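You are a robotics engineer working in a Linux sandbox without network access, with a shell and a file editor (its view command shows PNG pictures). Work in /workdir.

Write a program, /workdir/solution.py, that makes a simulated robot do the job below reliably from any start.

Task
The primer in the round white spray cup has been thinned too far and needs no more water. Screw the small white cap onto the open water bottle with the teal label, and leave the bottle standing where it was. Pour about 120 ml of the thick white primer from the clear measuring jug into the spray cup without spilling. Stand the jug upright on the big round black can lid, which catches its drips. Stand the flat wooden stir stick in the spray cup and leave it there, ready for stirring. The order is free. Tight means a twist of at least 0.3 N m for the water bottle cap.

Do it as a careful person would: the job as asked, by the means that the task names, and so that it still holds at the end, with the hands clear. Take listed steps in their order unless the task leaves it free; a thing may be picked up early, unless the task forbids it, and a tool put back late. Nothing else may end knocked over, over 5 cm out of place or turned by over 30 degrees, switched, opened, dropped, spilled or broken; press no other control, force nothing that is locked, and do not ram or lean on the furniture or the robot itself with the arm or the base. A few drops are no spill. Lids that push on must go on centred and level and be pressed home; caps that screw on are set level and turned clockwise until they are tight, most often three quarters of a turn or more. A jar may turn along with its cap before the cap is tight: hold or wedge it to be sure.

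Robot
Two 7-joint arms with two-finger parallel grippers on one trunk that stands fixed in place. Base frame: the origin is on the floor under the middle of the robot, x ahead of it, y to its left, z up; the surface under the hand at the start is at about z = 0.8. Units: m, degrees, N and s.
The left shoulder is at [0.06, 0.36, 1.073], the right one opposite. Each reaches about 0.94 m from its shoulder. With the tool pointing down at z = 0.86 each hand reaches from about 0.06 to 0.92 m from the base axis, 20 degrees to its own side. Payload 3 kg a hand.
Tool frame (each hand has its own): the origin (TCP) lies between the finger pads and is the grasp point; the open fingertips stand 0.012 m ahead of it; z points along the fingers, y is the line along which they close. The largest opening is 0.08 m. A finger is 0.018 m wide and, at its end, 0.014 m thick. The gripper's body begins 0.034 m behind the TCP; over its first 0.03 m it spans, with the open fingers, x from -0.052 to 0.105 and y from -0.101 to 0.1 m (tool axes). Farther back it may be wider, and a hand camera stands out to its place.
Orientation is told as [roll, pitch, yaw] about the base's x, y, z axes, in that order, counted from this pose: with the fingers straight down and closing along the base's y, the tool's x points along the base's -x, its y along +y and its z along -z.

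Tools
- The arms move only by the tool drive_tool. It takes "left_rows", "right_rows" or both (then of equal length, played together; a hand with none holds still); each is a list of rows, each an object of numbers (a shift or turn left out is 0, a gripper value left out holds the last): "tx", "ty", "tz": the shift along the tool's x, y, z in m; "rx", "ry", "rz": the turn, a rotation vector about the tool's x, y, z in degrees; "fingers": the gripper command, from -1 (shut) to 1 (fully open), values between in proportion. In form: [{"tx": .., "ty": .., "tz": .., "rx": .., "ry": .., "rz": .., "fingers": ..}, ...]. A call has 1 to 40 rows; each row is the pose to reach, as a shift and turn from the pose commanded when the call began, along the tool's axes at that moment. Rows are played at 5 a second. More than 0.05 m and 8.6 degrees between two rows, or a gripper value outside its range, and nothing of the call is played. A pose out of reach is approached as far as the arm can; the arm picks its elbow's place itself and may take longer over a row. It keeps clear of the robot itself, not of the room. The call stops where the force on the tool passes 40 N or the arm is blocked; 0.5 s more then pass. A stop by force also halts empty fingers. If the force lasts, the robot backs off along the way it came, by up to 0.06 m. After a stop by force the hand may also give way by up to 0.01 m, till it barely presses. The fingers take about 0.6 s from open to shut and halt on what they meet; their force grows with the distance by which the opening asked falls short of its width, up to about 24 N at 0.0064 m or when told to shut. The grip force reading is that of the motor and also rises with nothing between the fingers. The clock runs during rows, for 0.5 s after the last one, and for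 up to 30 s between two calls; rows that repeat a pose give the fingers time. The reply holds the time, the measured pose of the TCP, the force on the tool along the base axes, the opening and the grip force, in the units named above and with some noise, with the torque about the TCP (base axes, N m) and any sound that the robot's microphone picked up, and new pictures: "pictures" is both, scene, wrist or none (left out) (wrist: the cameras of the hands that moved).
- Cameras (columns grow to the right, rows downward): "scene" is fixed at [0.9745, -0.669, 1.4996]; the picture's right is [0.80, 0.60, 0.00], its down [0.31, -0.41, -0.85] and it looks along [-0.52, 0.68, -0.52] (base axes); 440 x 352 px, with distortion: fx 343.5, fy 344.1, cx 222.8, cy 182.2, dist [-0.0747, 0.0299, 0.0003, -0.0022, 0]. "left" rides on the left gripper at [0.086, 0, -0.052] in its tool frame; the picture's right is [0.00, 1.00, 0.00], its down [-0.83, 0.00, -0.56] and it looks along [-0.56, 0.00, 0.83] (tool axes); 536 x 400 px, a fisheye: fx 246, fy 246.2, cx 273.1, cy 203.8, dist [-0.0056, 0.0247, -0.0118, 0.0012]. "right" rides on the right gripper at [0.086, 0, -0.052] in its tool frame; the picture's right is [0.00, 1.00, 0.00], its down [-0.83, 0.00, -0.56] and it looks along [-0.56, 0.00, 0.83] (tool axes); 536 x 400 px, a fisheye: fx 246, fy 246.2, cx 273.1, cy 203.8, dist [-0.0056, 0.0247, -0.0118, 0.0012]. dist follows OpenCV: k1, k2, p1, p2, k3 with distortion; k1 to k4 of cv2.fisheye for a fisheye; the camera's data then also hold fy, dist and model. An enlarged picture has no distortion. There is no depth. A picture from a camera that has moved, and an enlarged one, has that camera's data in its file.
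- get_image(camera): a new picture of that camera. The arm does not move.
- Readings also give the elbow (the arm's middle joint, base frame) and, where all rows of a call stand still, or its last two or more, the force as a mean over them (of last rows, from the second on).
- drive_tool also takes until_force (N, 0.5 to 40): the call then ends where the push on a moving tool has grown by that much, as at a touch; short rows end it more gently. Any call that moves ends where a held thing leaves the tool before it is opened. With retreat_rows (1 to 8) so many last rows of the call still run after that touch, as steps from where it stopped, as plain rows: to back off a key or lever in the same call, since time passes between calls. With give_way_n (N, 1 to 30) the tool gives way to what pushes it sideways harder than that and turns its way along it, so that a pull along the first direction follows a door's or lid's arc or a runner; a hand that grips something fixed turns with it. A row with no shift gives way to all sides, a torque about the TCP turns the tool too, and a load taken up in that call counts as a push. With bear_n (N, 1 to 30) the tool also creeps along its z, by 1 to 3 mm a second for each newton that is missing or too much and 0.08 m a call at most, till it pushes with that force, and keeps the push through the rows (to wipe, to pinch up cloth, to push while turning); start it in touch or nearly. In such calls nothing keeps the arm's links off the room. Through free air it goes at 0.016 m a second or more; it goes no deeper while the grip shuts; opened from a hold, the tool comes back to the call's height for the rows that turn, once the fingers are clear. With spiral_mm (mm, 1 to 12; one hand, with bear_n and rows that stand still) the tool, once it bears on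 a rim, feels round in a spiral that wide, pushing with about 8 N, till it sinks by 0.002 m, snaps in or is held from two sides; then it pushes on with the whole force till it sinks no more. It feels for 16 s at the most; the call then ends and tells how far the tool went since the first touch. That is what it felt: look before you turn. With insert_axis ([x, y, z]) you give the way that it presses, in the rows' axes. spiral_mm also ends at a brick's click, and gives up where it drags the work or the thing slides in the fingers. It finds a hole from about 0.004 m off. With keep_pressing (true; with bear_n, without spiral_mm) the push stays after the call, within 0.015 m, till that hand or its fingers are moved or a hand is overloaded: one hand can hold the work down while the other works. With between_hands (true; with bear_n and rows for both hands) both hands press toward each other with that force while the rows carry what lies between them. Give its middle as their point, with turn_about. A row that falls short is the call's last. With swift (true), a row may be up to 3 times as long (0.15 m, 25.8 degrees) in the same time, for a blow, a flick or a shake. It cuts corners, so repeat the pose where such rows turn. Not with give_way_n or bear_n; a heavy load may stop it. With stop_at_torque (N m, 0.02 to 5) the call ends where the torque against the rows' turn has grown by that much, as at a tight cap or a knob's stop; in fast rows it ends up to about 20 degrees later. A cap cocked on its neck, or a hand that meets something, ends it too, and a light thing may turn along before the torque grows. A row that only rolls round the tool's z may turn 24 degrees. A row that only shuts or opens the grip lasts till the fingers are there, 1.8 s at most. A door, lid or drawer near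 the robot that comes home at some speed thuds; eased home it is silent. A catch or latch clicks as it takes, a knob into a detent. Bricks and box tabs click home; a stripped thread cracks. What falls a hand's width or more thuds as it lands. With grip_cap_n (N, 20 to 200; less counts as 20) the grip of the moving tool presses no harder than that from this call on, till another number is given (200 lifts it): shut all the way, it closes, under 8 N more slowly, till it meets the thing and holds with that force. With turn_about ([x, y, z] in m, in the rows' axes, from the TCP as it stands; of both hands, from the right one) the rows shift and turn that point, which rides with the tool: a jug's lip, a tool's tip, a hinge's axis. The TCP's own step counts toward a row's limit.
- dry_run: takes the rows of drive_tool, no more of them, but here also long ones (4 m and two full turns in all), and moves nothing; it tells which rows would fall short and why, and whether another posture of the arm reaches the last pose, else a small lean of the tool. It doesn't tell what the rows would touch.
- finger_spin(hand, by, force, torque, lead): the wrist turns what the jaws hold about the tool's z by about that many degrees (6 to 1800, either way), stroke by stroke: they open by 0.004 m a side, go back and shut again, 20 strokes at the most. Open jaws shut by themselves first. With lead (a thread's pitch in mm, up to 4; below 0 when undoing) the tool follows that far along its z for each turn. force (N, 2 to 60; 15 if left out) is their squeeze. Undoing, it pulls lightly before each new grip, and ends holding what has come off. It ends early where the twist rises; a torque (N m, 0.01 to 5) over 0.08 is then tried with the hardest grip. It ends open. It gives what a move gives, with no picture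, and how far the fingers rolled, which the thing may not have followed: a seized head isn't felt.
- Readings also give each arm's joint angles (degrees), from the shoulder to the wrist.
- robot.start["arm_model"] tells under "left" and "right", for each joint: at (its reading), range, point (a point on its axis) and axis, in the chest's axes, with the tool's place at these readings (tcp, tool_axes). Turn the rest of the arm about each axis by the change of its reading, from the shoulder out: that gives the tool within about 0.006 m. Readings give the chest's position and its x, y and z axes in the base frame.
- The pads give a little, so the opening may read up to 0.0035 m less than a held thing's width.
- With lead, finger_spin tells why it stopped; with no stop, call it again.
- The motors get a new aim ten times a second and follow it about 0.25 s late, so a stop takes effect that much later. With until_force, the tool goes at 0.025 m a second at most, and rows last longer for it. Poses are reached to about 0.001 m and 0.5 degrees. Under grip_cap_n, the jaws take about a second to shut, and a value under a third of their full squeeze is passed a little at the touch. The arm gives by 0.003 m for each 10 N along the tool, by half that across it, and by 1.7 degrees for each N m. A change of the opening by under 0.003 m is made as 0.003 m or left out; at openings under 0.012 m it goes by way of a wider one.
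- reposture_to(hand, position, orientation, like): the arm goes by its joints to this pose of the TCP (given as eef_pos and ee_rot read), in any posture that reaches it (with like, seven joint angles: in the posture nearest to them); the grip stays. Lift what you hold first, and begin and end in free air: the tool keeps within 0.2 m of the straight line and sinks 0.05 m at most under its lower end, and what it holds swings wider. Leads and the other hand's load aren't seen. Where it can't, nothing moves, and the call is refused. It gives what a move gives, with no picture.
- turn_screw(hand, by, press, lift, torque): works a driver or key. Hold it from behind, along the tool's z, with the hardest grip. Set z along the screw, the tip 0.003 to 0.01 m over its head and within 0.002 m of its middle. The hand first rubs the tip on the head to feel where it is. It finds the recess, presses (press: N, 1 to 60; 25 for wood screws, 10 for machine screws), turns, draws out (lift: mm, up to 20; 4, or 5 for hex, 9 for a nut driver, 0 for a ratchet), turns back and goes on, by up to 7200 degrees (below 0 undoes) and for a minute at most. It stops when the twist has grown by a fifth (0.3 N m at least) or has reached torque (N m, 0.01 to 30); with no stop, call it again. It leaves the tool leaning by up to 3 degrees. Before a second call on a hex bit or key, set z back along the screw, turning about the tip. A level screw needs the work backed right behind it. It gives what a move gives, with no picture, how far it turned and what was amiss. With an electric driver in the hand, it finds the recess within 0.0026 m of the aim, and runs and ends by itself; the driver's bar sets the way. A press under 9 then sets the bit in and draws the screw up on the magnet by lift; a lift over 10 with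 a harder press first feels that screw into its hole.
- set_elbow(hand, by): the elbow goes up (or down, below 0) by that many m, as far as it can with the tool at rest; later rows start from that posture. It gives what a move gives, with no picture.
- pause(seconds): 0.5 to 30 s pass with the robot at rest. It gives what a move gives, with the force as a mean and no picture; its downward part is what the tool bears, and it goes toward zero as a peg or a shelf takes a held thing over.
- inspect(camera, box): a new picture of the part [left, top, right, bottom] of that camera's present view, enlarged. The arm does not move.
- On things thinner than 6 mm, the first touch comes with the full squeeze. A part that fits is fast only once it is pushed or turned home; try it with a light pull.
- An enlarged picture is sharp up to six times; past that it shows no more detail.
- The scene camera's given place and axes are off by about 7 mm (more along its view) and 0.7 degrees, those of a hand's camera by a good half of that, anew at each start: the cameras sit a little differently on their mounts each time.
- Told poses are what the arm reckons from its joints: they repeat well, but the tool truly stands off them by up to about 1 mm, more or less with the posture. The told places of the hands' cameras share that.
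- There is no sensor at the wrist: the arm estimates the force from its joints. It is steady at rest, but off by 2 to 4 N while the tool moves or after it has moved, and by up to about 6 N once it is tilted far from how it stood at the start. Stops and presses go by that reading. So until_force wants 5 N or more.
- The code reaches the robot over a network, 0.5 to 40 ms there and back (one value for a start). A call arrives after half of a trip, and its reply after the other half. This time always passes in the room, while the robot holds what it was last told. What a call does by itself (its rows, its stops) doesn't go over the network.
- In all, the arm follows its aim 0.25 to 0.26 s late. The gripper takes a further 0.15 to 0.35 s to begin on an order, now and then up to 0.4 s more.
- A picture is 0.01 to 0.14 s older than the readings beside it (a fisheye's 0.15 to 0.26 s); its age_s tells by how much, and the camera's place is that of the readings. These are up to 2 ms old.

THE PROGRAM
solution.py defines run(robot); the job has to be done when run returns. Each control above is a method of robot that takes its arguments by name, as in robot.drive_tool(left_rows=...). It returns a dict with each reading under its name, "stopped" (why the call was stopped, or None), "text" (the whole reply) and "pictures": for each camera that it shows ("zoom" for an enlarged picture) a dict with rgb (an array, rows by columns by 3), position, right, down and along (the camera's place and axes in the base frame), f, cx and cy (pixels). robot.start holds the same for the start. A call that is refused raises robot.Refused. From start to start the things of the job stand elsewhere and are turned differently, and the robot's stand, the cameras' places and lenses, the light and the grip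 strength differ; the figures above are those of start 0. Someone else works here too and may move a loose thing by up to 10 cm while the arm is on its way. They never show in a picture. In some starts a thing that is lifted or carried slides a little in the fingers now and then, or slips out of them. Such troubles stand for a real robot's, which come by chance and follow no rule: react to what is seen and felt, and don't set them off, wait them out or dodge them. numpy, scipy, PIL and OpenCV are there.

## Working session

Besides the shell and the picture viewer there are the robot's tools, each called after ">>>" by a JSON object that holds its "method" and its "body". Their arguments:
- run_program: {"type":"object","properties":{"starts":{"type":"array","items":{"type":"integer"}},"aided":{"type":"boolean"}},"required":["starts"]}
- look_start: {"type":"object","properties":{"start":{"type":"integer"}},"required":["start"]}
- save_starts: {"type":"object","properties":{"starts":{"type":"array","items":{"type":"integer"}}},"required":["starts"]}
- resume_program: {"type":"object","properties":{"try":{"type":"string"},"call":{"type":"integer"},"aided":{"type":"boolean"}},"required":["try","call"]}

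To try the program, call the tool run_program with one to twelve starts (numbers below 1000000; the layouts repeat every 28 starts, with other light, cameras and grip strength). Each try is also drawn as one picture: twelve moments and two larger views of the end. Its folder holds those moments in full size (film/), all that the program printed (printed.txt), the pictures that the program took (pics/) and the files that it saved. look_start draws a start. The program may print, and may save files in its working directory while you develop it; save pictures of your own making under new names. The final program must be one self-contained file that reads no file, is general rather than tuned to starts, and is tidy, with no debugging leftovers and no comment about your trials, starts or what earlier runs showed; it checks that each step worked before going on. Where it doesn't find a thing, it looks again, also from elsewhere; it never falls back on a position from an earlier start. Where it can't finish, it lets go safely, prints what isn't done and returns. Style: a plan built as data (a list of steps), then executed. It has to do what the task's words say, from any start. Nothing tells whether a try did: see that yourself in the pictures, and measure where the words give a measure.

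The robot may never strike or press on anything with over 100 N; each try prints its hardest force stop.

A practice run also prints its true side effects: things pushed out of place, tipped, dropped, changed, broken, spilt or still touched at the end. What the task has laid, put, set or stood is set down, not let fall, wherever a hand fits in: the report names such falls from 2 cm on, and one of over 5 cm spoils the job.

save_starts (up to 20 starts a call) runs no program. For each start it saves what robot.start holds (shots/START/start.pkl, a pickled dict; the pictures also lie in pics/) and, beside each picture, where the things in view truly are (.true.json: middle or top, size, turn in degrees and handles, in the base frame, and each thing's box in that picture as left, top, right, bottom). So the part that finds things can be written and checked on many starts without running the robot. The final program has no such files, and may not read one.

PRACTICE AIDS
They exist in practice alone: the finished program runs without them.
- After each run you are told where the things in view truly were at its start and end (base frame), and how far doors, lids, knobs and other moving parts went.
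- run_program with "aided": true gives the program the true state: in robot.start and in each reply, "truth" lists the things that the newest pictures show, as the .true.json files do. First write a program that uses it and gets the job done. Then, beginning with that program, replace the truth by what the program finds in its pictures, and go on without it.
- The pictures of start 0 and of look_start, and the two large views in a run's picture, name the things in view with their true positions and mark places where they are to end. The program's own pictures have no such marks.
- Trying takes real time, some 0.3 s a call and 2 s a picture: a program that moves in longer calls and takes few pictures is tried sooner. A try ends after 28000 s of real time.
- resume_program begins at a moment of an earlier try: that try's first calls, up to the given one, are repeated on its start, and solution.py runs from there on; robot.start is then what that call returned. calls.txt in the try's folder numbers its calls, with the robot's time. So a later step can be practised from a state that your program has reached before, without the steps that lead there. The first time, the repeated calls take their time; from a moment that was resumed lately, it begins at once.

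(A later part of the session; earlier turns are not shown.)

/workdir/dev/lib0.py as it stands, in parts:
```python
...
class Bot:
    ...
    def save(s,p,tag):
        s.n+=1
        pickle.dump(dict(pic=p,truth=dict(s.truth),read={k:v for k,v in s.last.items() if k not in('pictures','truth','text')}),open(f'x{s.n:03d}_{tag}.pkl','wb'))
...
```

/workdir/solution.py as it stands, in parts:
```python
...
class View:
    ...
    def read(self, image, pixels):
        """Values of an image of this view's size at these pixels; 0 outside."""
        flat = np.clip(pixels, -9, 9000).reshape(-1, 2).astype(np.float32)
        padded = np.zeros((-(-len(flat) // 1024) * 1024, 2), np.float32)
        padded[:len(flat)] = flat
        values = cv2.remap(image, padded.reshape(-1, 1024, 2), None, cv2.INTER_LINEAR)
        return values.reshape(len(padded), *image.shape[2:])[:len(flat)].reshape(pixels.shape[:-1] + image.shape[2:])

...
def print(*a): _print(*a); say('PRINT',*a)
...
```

>>> {"method": "run_program", "body": {"starts": [196,198,200,201,202,203,206,207,208,214,215,218]}}

```text
start 196: the program ran to its end; ended at 530 s after 240 calls; force stops 0; side effects: none; picture: runs/036_start196/film.png
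truly, at the start (base frame, m): water bottle middle [0.386, -0.261, 0.899], turned -81.0 degrees; measuring jug middle [0.475, 0.018, 0.872], turned 87.0 degrees; spray cup middle [0.852, 0.028, 0.86], turned 4.0 degrees; primer can lid middle [0.48, 0.28, 0.804], turned -90.0 degrees; stir stick middle [0.338, 0.05, 0.802], turned -97.0 degrees; water bottle cap middle [0.47, -0.25, 0.805], turned -90.0 degrees
truly, at the end (base frame, m): water bottle middle [0.386, -0.258, 0.899], turned -78.0 degrees; measuring jug middle [0.466, 0.284, 0.881], turned -156.0 degrees; spray cup middle [0.856, 0.031, 0.86], turned 5.0 degrees; primer can lid middle [0.48, 0.28, 0.804], turned -90.0 degrees; stir stick middle [0.887, 0.034, 0.957], turned -175.0 degrees; water bottle cap middle [0.386, -0.258, 0.997], turned 78.0 degrees
truly, parts that move: primer can bail turns from 127 (shut) to 0 (open) degrees: 127 at the start, 127 to 127 on the way, 127 at the end
the jug holds 392 ml, so 0 ml have been poured
the jug holds 273 ml, so 119 ml have been poured
the jug holds 274 ml, so 117 ml have been poured
screw the cap onto the water bottle: the right hand ended 0.207 m and 77 degrees off its goal: stopped in row 8 (right hand): the held thing left the tool; the commanded pose is now the measured one
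stand the stir stick in the spray cup: the left hand ended 0.001 m and 0 degrees off its goal: stopped in row 5 (left hand): the held thing left the tool; the commanded pose is now the measured one
done: pour about 120 ml of primer into the spray cup
done: stand the jug on the can lid
done: screw the cap onto the water bottle
done: stand the stir stick in the spray cup
calls 240 clock 530.4 real 2280

start 198: the program ran to its end; ended at 482 s after 213 calls; force stops 0; side effects: none; picture: runs/036_start198/film.png
truly, at the start (base frame, m): water bottle middle [0.395, -0.177, 0.899], turned 12.0 degrees; measuring jug middle [0.39, 0.029, 0.872], turned -86.0 degrees; spray cup middle [0.858, -0.129, 0.86], turned -121.0 degrees; primer can lid middle [0.38, 0.28, 0.804], turned -90.0 degrees; stir stick middle [0.27, -0.05, 0.802], turned -90.0 degrees
truly, at the end (base frame, m): water bottle middle [0.395, -0.175, 0.899], turned 7.0 degrees; measuring jug middle [0.393, 0.278, 0.881], turned 7.0 degrees; spray cup middle [0.857, -0.128, 0.86], turned -119.0 degrees; primer can lid middle [0.38, 0.28, 0.804], turned -90.0 degrees; stir stick middle [0.883, -0.113, 0.957], turned -150.0 degrees; gun battery middle [0.606, 0.764, 1.031], turned -6.0 degrees; water bottle cap middle [0.395, -0.175, 0.997], turned 156.0 degrees
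truly, parts that move: primer can bail turns from 127 (shut) to 0 (open) degrees: 127 at the start, 127 to 127 on the way, 127 at the end
the jug holds 375 ml, so 0 ml have been poured
the jug holds 251 ml, so 124 ml have been poured
the jug holds 252 ml, so 123 ml have been poured
screw the cap onto the water bottle: the right hand ended 0.130 m and 52 degrees off its goal: stopped in row 24 (right hand): the held thing left the tool; the commanded pose is now the measured one
done: pour about 120 ml of primer into the spray cup
done: stand the jug on the can lid
done: screw the cap onto the water bottle
done: stand the stir stick in the spray cup
calls 213 clock 481.8 real 2333

start 200: the program ran to its end; ended at 367 s after 149 calls; force stops 0; side effects: none; picture: runs/036_start200/film.png
truly, at the start (base frame, m): water bottle middle [0.348, -0.12, 0.899], turned 93.0 degrees; measuring jug middle [0.41, 0.065, 0.872], turned -90.0 degrees; spray cup middle [0.694, -0.124, 0.86], turned -146.0 degrees; primer can lid middle [0.38, 0.28, 0.804], turned -90.0 degrees; stir stick middle [0.282, -0.196, 0.802], turned 87.0 degrees; paint can key middle [0.784, 0.221, 0.803], turned -51.0 degrees
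truly, at the end (base frame, m): water bottle middle [0.349, -0.12, 0.899], turned 96.0 degrees; measuring jug middle [0.385, 0.269, 0.881], turned -79.0 degrees; spray cup middle [0.681, -0.126, 0.86], turned -146.0 degrees; primer can lid middle [0.38, 0.28, 0.804], turned -90.0 degrees; stir stick middle [0.711, -0.113, 0.957], turned -157.0 degrees; gun battery middle [0.606, 0.764, 1.031], turned -6.0 degrees
truly, parts that move: primer can bail turns from 127 (shut) to 0 (open) degrees: 127 at the start, 127 to 127 on the way, 127 at the end
the jug holds 377 ml, so 0 ml have been poured
the jug holds 259 ml, so 118 ml have been poured
the jug holds 260 ml, so 117 ml have been poured
done: pour about 120 ml of primer into the spray cup
done: stand the jug on the can lid
done: screw the cap onto the water bottle
done: stand the stir stick in the spray cup
calls 148 clock 366.6 real 2159

start 201: the program ran to its end; ended at 579 s after 253 calls; force stops 0; side effects: none; picture: runs/036_start201/film.png
truly, at the start (base frame, m): water bottle middle [0.336, -0.233, 0.899], turned 45.0 degrees; measuring jug middle [0.364, -0.03, 0.872], turned 81.0 degrees; spray cup middle [0.611, -0.016, 0.86], turned -76.0 degrees; primer can lid middle [0.38, 0.18, 0.804], turned -90.0 degrees; stir stick middle [0.225, -0.115, 0.802], turned 90.0 degrees; water bottle cap middle [0.37, -0.35, 0.805], turned -90.0 degrees
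truly, at the end (base frame, m): water bottle middle [0.336, -0.232, 0.899], turned 40.0 degrees; measuring jug middle [0.39, 0.171, 0.881], turned -83.0 degrees; spray cup middle [0.607, -0.016, 0.86], turned -76.0 degrees; primer can lid middle [0.381, 0.179, 0.804], turned -90.0 degrees; stir stick middle [0.638, -0.024, 0.957], turned 164.0 degrees; gun battery latch middle [0.546, 0.67, 1.032], turned to -0.0 degrees (shut 0.0, open 45.0); gun battery middle [0.606, 0.664, 1.031], turned -6.0 degrees; water bottle cap middle [0.336, -0.232, 0.997], turned 146.0 degrees; spray gun middle [0.676, 0.657, 0.911], turned -6.0 degrees
truly, parts that move: gun battery latch turns from 0 (shut) to 45 (open) degrees: -0 at the start, -0 to -0 on the way, -0 at the end; spray gun flow knob turns from 0 (shut) to 180 (open) degrees: 90 at the start, 90 to 90 on the way, 90 at the end
the jug holds 362 ml, so 0 ml have been poured
the jug holds 272 ml, so 90 ml have been poured
the jug holds 234 ml, so 128 ml have been poured
the jug holds 236 ml, so 126 ml have been poured
stand the stir stick in the spray cup: no hand finds a way to stand the stick
done: pour about 120 ml of primer into the spray cup
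done: stand the jug on the can lid
done: screw the cap onto the water bottle
done: stand the stir stick in the spray cup
calls 253 clock 578.9 real 2844

start 202: the program ran to its end; ended at 423 s after 170 calls; force stops 0; side effects: none; picture: runs/036_start202/film.png
truly, at the start (base frame, m): water bottle middle [0.513, -0.069, 0.899], turned 124.0 degrees; measuring jug middle [0.51, 0.115, 0.872], turned -90.0 degrees; spray cup middle [0.738, -0.056, 0.86], turned 80.0 degrees; primer can lid middle [0.48, 0.33, 0.804], turned -90.0 degrees; stir stick middle [0.356, 0.082, 0.802], turned -110.0 degrees; water bottle cap middle [0.47, -0.2, 0.805], turned -90.0 degrees
truly, at the end (base frame, m): water bottle middle [0.514, -0.068, 0.899], turned 121.0 degrees; measuring jug middle [0.492, 0.344, 0.881], turned 26.0 degrees; spray cup middle [0.733, -0.059, 0.86], turned 78.0 degrees; primer can lid middle [0.48, 0.33, 0.804], turned -90.0 degrees; stir stick middle [0.721, -0.09, 0.956], turned 68.0 degrees
truly, parts that move: primer can bail turns from 127 (shut) to 0 (open) degrees: 127 at the start, 127 to 127 on the way, 127 at the end
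the jug holds 357 ml, so 0 ml have been poured
the jug holds 228 ml, so 129 ml have been poured
the jug holds 228 ml, so 129 ml have been poured
stand the stir stick in the spray cup: the stick no longer shows where it was
done: pour about 120 ml of primer into the spray cup
done: stand the jug on the can lid
done: screw the cap onto the water bottle
done: stand the stir stick in the spray cup
calls 170 clock 423.2 real 2078

start 203: the program ran to its end; ended at 440 s after 187 calls; force stops 0; side effects: none; picture: runs/036_start203/film.png
truly, at the start (base frame, m): water bottle middle [0.437, -0.224, 0.899], turned -6.0 degrees; measuring jug middle [0.424, -0.039, 0.872], turned 105.0 degrees; spray cup middle [0.803, -0.111, 0.86], turned -95.0 degrees; primer can lid middle [0.43, 0.23, 0.804], turned -90.0 degrees; stir stick middle [0.306, -0.059, 0.802], turned -90.0 degrees
truly, at the end (base frame, m): water bottle middle [0.436, -0.222, 0.899], turned -6.0 degrees; measuring jug middle [0.416, 0.235, 0.881], turned 151.0 degrees; spray cup middle [0.806, -0.113, 0.86], turned -95.0 degrees; primer can lid middle [0.43, 0.23, 0.804], turned -90.0 degrees; stir stick middle [0.838, -0.115, 0.957], turned 178.0 degrees; water bottle cap middle [0.436, -0.222, 0.997], turned 104.0 degrees; gun battery middle [0.656, 0.714, 1.031], turned -6.0 degrees
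truly, parts that move: primer can bail turns from 127 (shut) to 0 (open) degrees: 127 at the start, 127 to 127 on the way, 127 at the end; gun battery latch turns from 0 (shut) to 45 (open) degrees: -0 at the start, -0 to -0 on the way, -0 at the end
the jug holds 342 ml, so 0 ml have been poured
the jug holds 222 ml, so 120 ml have been poured
the jug holds 223 ml, so 119 ml have been poured
stand the stir stick in the spray cup: the stick no longer shows where it was
done: pour about 120 ml of primer into the spray cup
done: stand the jug on the can lid
done: screw the cap onto the water bottle
done: stand the stir stick in the spray cup
calls 187 clock 439.7 real 2312

start 206: the program ran to its end; ended at 338 s after 144 calls; force stops 0; side effects: none; picture: runs/036_start206/film.png
truly, at the start (base frame, m): water bottle middle [0.442, -0.102, 0.899], turned 21.0 degrees; measuring jug middle [0.413, 0.066, 0.872], turned -91.0 degrees; spray cup middle [0.657, 0.197, 0.86], turned 23.0 degrees; primer can lid middle [0.43, 0.33, 0.804], turned -90.0 degrees; stir stick middle [0.32, 0.0, 0.802], turned -90.0 degrees; water bottle cap middle [0.42, -0.2, 0.805], turned -90.0 degrees
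truly, at the end (base frame, m): water bottle middle [0.442, -0.102, 0.899], turned 24.0 degrees; measuring jug middle [0.426, 0.318, 0.881], turned -90.0 degrees; spray cup middle [0.657, 0.2, 0.86], turned 24.0 degrees; primer can lid middle [0.43, 0.33, 0.804], turned -90.0 degrees; stir stick middle [0.688, 0.208, 0.957], turned -166.0 degrees
truly, parts that move: primer can bail turns from 127 (shut) to 0 (open) degrees: 127 at the start, 127 to 127 on the way, 127 at the end
the jug holds 395 ml, so 0 ml have been poured
the jug holds 277 ml, so 118 ml have been poured
the jug holds 279 ml, so 116 ml have been poured
done: pour about 120 ml of primer into the spray cup
done: stand the jug on the can lid
done: screw the cap onto the water bottle
done: stand the stir stick in the spray cup
calls 144 clock 337.7 real 2298

start 207: the program ran to its end; ended at 355 s after 147 calls; force stops 0; side effects: none; picture: runs/036_start207/film.png
truly, at the start (base frame, m): water bottle middle [0.391, -0.22, 0.899], turned 104.0 degrees; measuring jug middle [0.375, -0.061, 0.872], turned -66.0 degrees; spray cup middle [0.704, -0.363, 0.86], turned 55.0 degrees; primer can lid middle [0.38, 0.18, 0.804], turned -90.0 degrees; stir stick middle [0.27, -0.15, 0.802], turned -90.0 degrees; water bottle cap middle [0.37, -0.35, 0.805], turned -90.0 degrees
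truly, at the end (base frame, m): water bottle middle [0.392, -0.22, 0.899], turned 115.0 degrees; measuring jug middle [0.366, 0.178, 0.881], turned 176.0 degrees; spray cup middle [0.699, -0.37, 0.86], turned 51.0 degrees; primer can lid middle [0.38, 0.18, 0.804], turned -90.0 degrees; stir stick middle [0.727, -0.355, 0.957], turned -154.0 degrees; gun battery middle [0.606, 0.664, 1.031], turned -6.0 degrees; water bottle cap middle [0.392, -0.22, 0.997], turned 33.0 degrees; spray gun middle [0.676, 0.657, 0.911], turned -6.0 degrees
truly, parts that move: primer can bail turns from 127 (shut) to 0 (open) degrees: 127 at the start, 127 to 127 on the way, 127 at the end
the jug holds 396 ml, so 0 ml have been poured
the jug holds 284 ml, so 112 ml have been poured
the jug holds 284 ml, so 113 ml have been poured
done: pour about 120 ml of primer into the spray cup
done: stand the jug on the can lid
done: screw the cap onto the water bottle
done: stand the stir stick in the spray cup
calls 147 clock 354.9 real 2097

start 208: the program ran to its end; ended at 441 s after 191 calls; force stops 0; side effects: none; picture: runs/036_start208/film.png
truly, at the start (base frame, m): water bottle middle [0.513, -0.024, 0.899], turned 78.0 degrees; measuring jug middle [0.518, 0.155, 0.872], turned -102.0 degrees; spray cup middle [0.724, 0.257, 0.86], turned -153.0 degrees; primer can lid middle [0.53, 0.38, 0.804], turned -90.0 degrees; stir stick middle [0.42, 0.05, 0.802], turned -90.0 degrees; water bottle cap middle [0.52, -0.15, 0.805], turned -90.0 degrees
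truly, at the end (base frame, m): water bottle middle [0.512, -0.023, 0.899], turned 84.0 degrees; measuring jug middle [0.536, 0.369, 0.881], turned -65.0 degrees; spray cup middle [0.725, 0.268, 0.86], turned -152.0 degrees; primer can lid middle [0.529, 0.379, 0.804], turned -90.0 degrees; stir stick middle [0.737, 0.297, 0.957], turned -114.0 degrees
the jug holds 358 ml, so 0 ml have been poured
pour about 120 ml of primer into the spray cup: the cup no longer shows where it was
the jug holds 360 ml, so -1 ml have been poured
the jug holds 239 ml, so 119 ml have been poured
the jug holds 237 ml, so 121 ml have been poured
done: pour about 120 ml of primer into the spray cup
done: stand the jug on the can lid
done: screw the cap onto the water bottle
done: stand the stir stick in the spray cup
calls 191 clock 440.9 real 2472

start 214: the program ran to its end; ended at 355 s after 148 calls; force stops 0; side effects: none; picture: runs/036_start214/film.png
truly, at the start (base frame, m): water bottle middle [0.397, -0.136, 0.899], turned 12.0 degrees; measuring jug middle [0.41, 0.015, 0.872], turned -90.0 degrees; spray cup middle [0.634, -0.271, 0.86], turned 139.0 degrees; primer can lid middle [0.38, 0.23, 0.804], turned -90.0 degrees; stir stick middle [0.232, -0.102, 0.802], turned 88.0 degrees; paint can key middle [0.784, 0.171, 0.803], turned -51.0 degrees; water bottle cap middle [0.37, -0.3, 0.805], turned -90.0 degrees
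truly, at the end (base frame, m): water bottle middle [0.397, -0.135, 0.899], turned 14.0 degrees; measuring jug middle [0.363, 0.232, 0.881], turned 166.0 degrees; spray cup middle [0.632, -0.272, 0.86], turned 139.0 degrees; primer can lid middle [0.38, 0.23, 0.804], turned -90.0 degrees; stir stick middle [0.628, -0.242, 0.957], turned -80.0 degrees; gun battery middle [0.606, 0.714, 1.031], turned -6.0 degrees
truly, parts that move: primer can bail turns from 127 (shut) to 0 (open) degrees: 127 at the start, 127 to 127 on the way, 127 at the end
the jug holds 355 ml, so 0 ml have been poured
the jug holds 240 ml, so 115 ml have been poured
the jug holds 239 ml, so 115 ml have been poured
done: pour about 120 ml of primer into the spray cup
done: stand the jug on the can lid
done: screw the cap onto the water bottle
done: stand the stir stick in the spray cup
calls 148 clock 354.8 real 2045

start 215: the program ran to its end; ended at 368 s after 166 calls; force stops 0; side effects: none; picture: runs/036_start215/film.png
truly, at the start (base frame, m): water bottle middle [0.477, -0.379, 0.899], turned -157.0 degrees; measuring jug middle [0.474, -0.023, 0.872], turned -99.0 degrees; spray cup middle [0.677, 0.136, 0.86], turned 170.0 degrees; primer can lid middle [0.48, 0.23, 0.804], turned -90.0 degrees; stir stick middle [0.37, -0.1, 0.802], turned -90.0 degrees; water bottle cap middle [0.47, -0.3, 0.805], turned -90.0 degrees
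truly, at the end (base frame, m): water bottle middle [0.477, -0.379, 0.899], turned -157.0 degrees; measuring jug middle [0.482, 0.216, 0.881], turned -90.0 degrees; spray cup middle [0.673, 0.146, 0.86], turned 167.0 degrees; primer can lid middle [0.48, 0.23, 0.804], turned -90.0 degrees; stir stick middle [0.681, 0.177, 0.957], turned -108.0 degrees; water bottle cap middle [0.477, -0.379, 0.997], turned 45.0 degrees; gun battery latch middle [0.646, 0.72, 1.032], turned to -0.0 degrees (shut 0.0, open 45.0)
truly, parts that move: gun battery latch turns from 0 (shut) to 45 (open) degrees: -0 at the start, -0 to -0 on the way, -0 at the end
the jug holds 331 ml, so 0 ml have been poured
the jug holds 209 ml, so 122 ml have been poured
the jug holds 209 ml, so 121 ml have been poured
done: pour about 120 ml of primer into the spray cup
done: stand the jug on the can lid
done: screw the cap onto the water bottle
done: stand the stir stick in the spray cup
calls 166 clock 368.2 real 1930

start 218: the program ran to its end; ended at 348 s after 146 calls; force stops 0; side effects: none; picture: runs/036_start218/film.png
truly, at the start (base frame, m): water bottle middle [0.517, -0.073, 0.899], turned 46.0 degrees; measuring jug middle [0.526, 0.109, 0.872], turned 109.0 degrees; spray cup middle [0.729, 0.075, 0.86], turned 151.0 degrees; primer can lid middle [0.53, 0.33, 0.804], turned -90.0 degrees; stir stick middle [0.385, -0.221, 0.802], turned -77.0 degrees; water bottle cap middle [0.52, -0.2, 0.805], turned -90.0 degrees
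truly, at the end (base frame, m): water bottle middle [0.518, -0.072, 0.899], turned 44.0 degrees; measuring jug middle [0.541, 0.323, 0.881], turned -38.0 degrees; spray cup middle [0.729, 0.078, 0.86], turned 150.0 degrees; primer can lid middle [0.53, 0.33, 0.804], turned -90.0 degrees; stir stick middle [0.76, 0.081, 0.957], turned -174.0 degrees
the jug holds 369 ml, so 0 ml have been poured
the jug holds 243 ml, so 125 ml have been poured
the jug holds 246 ml, so 122 ml have been poured
done: pour about 120 ml of primer into the spray cup
done: stand the jug on the can lid
done: screw the cap onto the water bottle
done: stand the stir stick in the spray cup
calls 146 clock 348.3 real 2258
```

```bash
cd /workdir && for s in 196 198; do echo == $s; grep -B3 -A12 "right hand): the held thing" runs/036_start$s/log.txt | grep -v "release\|survey [lr]\|/park\|evidence" | sed 's/ F \[[^]]*\]//; s/ q \[[^]]*\]//' | cut -c1-170 | head -12; grep "= examine_cap\|turn_over r" runs/036_start$s/log.txt | cut -c1-90; done; echo == 201; grep "fit_primer\|= examine_jug\|tip_jug" runs/036_start201/log.txt | sed 's/ F \[[^]]*\]//; s/ q \[[^]]*\]//' | cut -c1-120 | head -24
python - <<'E'
from PIL import Image
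import glob,numpy as np
fs=[sorted(glob.glob(d+'/film/*.png'))[-1] for d in sorted(glob.glob('/workdir/runs/036_*'))]
ims=[np.array(Image.open(f).convert('RGB').resize((640,400))) for f in fs]
Image.fromarray(np.vstack([np.hstack(ims[i:i+3]) for i in range(0,12,3)])).save('/workdir/dev/v.png')
E
```

```text
== 196
111 233s take_cap/grasp_cap/take r [ 0.5125 -0.0953  0.8134] w 0.0462  
112 234s take_cap/grasp_cap/take r [ 0.5125 -0.0954  0.8134] w 0.0289  
113 236s take_cap/grasp_cap/take r [ 0.5126 -0.0952  0.8432] w 0.0289  
114 238s seat_cap r [ 0.5116 -0.0948  1.0283] w 0.0 STOP stopped in row 8 (right hand): the held thing left the tool; the commanded pose is now the measured one HEARD thu
PRINT screw the cap onto the water bottle: the right hand ended 0.207 m and 77 degrees off its goal: stopped in row 8 (right hand): the held thing left the tool; the comm
  = examine_cap cap [ 0.47  -0.249] 
  = examine_cap cap [ 0.512 -0.095] 
  = examine_cap cap [ 0.512 -0.095] 
== 198
113 230s take_cap/grasp_cap/take r [ 0.4104 -0.4041  0.8136] w 0.046  
114 232s take_cap/grasp_cap/take r [ 0.4104 -0.4041  0.8137] w 0.0293  
115 233s take_cap/grasp_cap/take r [ 0.41  -0.404  0.843] w 0.0289  
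116 239s seat_cap r [ 0.4001 -0.2887  1.1101] w 0.0 STOP stopped in row 24 (right hand): the held thing left the tool; the commanded pose is now the measured one HEARD th
PRINT screw the cap onto the water bottle: the right hand ended 0.130 m and 52 degrees off its goal: stopped in row 24 (right hand): the held thing left the tool; the com
  = examine_cap cap [ 0.369 -0.25 ] 
  = examine_cap cap [ 0.41  -0.404] 
  = examine_cap cap [ 0.462 -0.281] 
== 201
  ~ fit_primer gauge 1.00
  ~ fit_primer gauge 1.00
  = examine_jug jug [ 0.363 -0.045] full 362 left 362 poured 0
27 75s tip_jug l [ 0.7194 -0.0222  1.0464] w 0.0035  
28 79s tip_jug/watch r [ 0.3401 -0.5403  1.2405] w 0.0801  
31 80s tip_jug l [ 0.7142 -0.0215  1.0173] w 0.0035  
32 82s tip_jug/watch r [ 0.3404 -0.5404  1.2393] w 0.0801  
34 88s tip_jug l [ 0.6926 -0.0255  1.0402] w 0.0035  
37 92s tip_jug l [ 0.6905 -0.026   1.0424] w 0.0035  
45 112s tip_jug l [ 0.7149 -0.0221  1.0171] w 0.0035  
47 120s tip_jug l [0.6707 0.0126 1.1784] w 0.0032  
  ~ fit_primer gauge 0.99
  = examine_jug jug [0.384 0.173] full 362 left 272 poured 90
77 183s tip_jug l [ 0.6504 -0.1152  1.0463] w 0.0028  
78 187s tip_jug/watch r [ 0.3388 -0.5405  1.2397] w 0.0801  
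81 189s tip_jug l [ 0.654  -0.0997  1.0217] w 0.0028  
82 190s tip_jug/watch r [ 0.3404 -0.5403  1.2396] w 0.0801  
84 197s tip_jug l [ 0.6503 -0.0848  1.0359] w 0.0028  
87 200s tip_jug l [ 0.6509 -0.084   1.0368] w 0.0028  
95 220s tip_jug l [ 0.6537 -0.0993  1.022 ] w 0.0028  
97 228s tip_jug l [ 0.6034 -0.0807  1.1781] w 0.0028  
  ~ fit_primer gauge 1.00
  = examine_jug jug [0.388 0.184] full 362 left 234 poured 128
  ~ fit_primer gauge 1.00
```

View /workdir/dev/v.png

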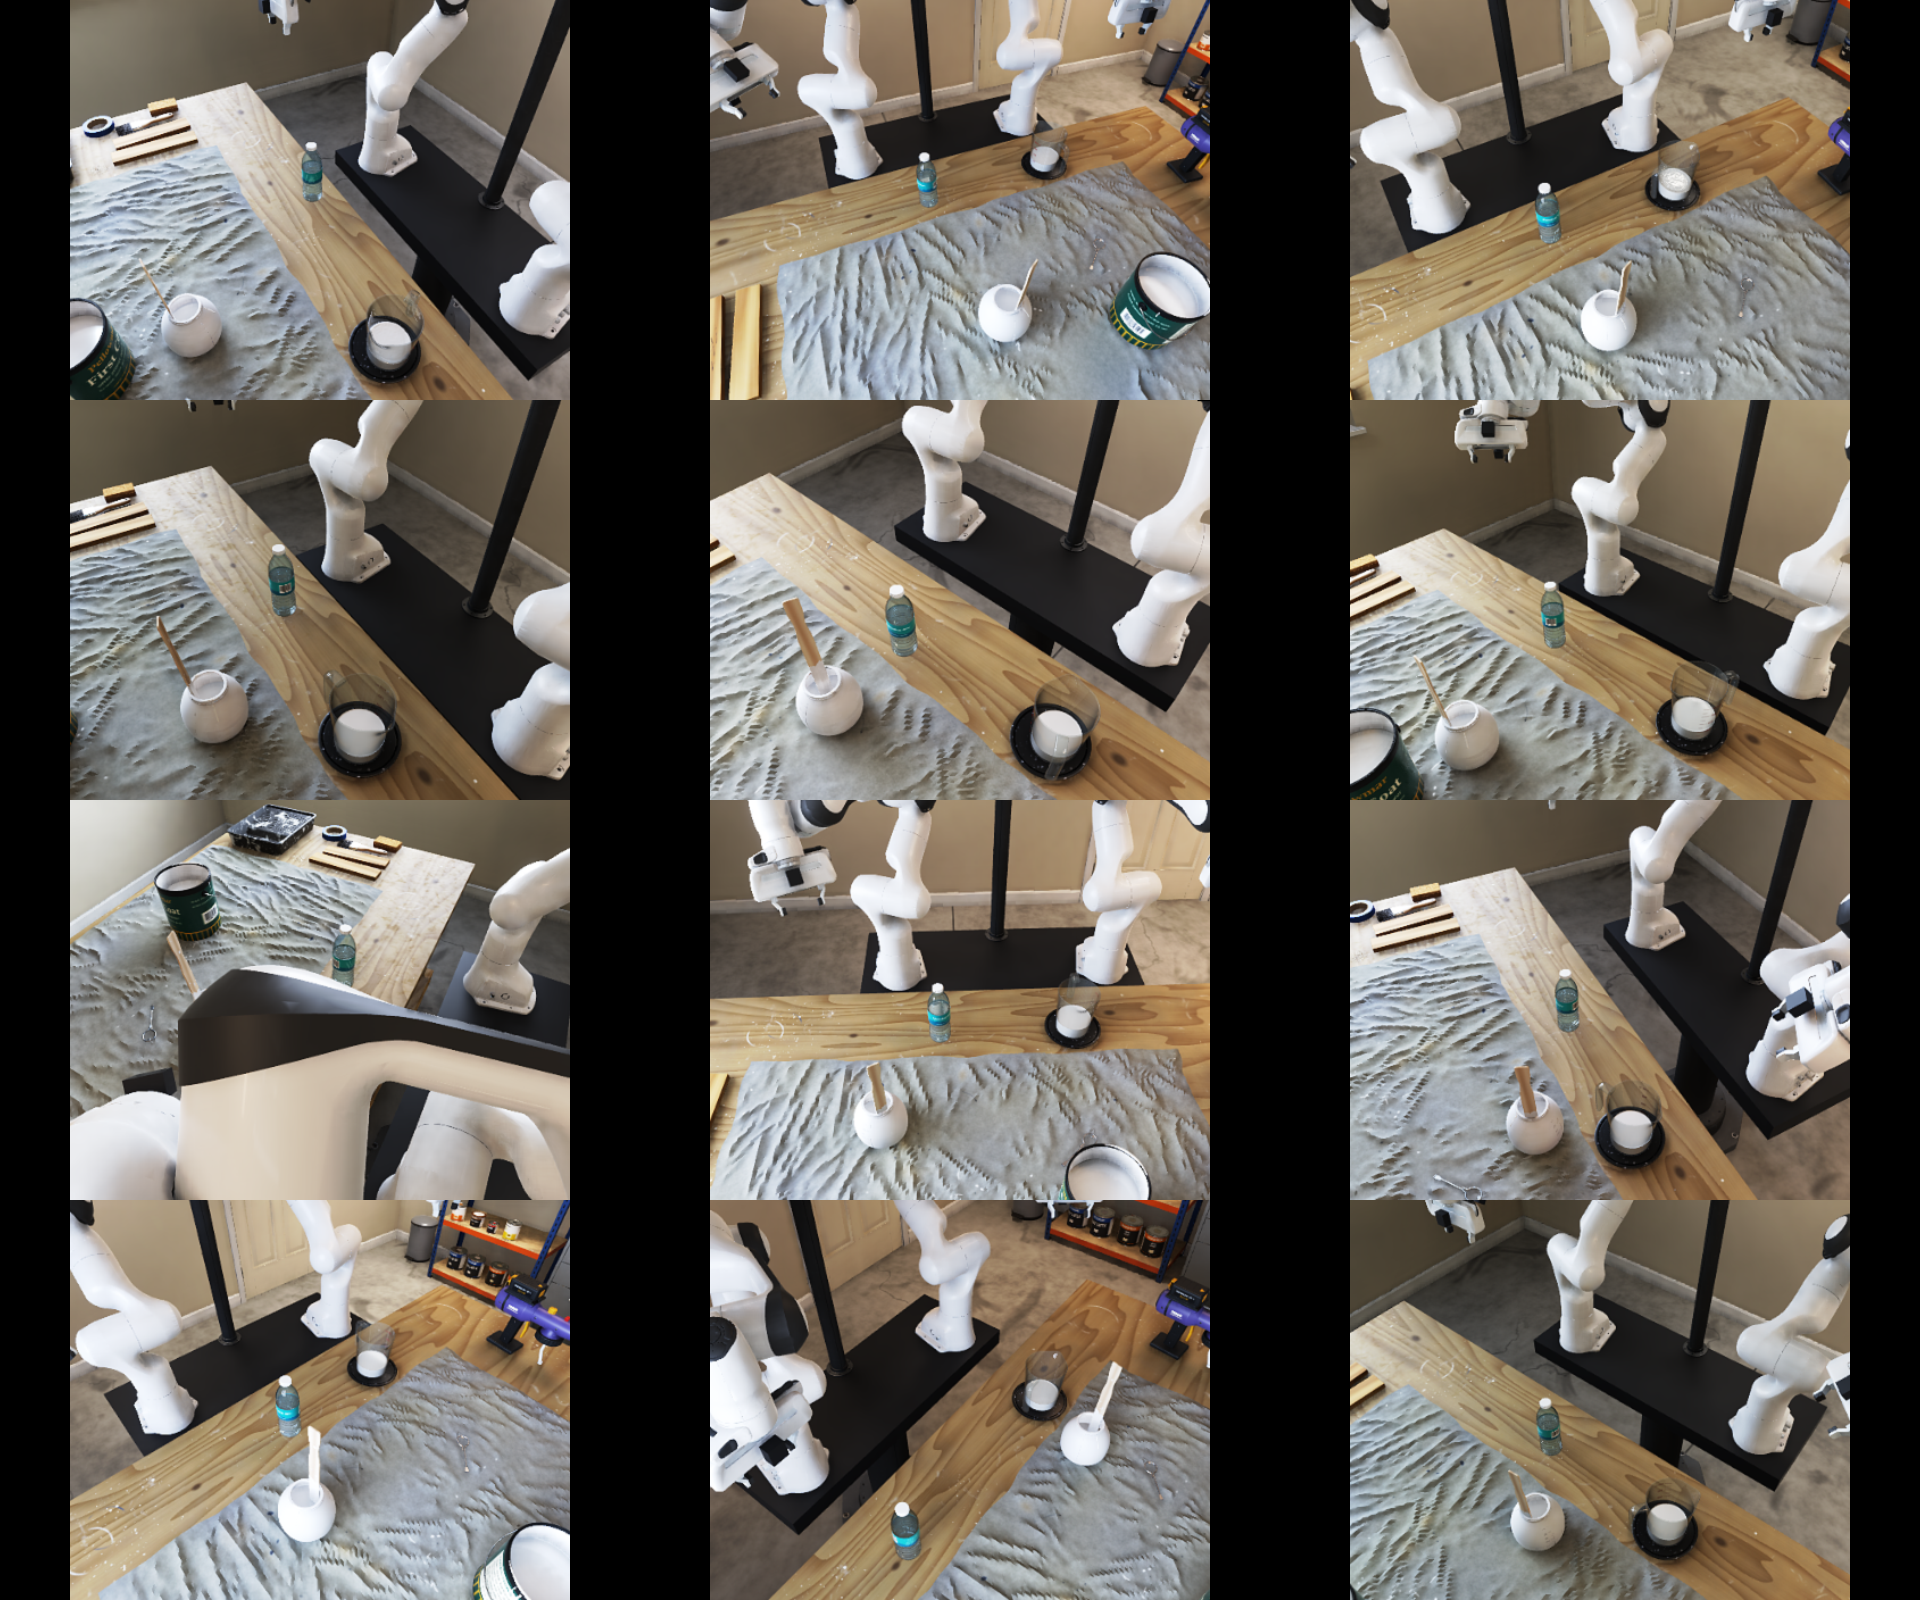

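```bash
cd /workdir && cp -r parts dev/parts_v036 && cat dev/build.sh && dev/build.sh && wc -l solution.py && python -m pyflakes solution.py 2>&1 | head; python - <<'E'
import ast,re
src=open('solution.py').read()
t=ast.parse(src)
names=[]
for n in t.body:
    if isinstance(n,(ast.FunctionDef,ast.ClassDef)):
        names.append(n.name)
        if isinstance(n,ast.ClassDef):
            for m in n.body:
                if isinstance(m,ast.FunctionDef): names.append(m.name)
    elif isinstance(n,ast.Assign):
        for x in n.targets:
            for y in ast.walk(x):
                if isinstance(y,ast.Name): names.append(y.id)
    elif isinstance(n,(ast.Import,ast.ImportFrom)):
        for a in n.names: names.append((a.asname or a.name).split('.')[0])
for n in names:
    if len(re.findall(r'\b'+re.escape(n)+r'\b',src))<2: print('unused',n)
print(max(len(l) for l in src.splitlines()))
E
grep -n -i -E "open\(|pickle|truth|start [0-9]|trial|debug|TODO|earlier run" solution.py | head
```

```text
#!/bin/bash
# build.sh [extra files...] -> solution.py
cd /workdir; cat parts/*.py "$@" > solution.py; python -m py_compile solution.py
1872 solution.py
python3.13: No module named pyflakes
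unused __matmul__
unused __add__
130
```

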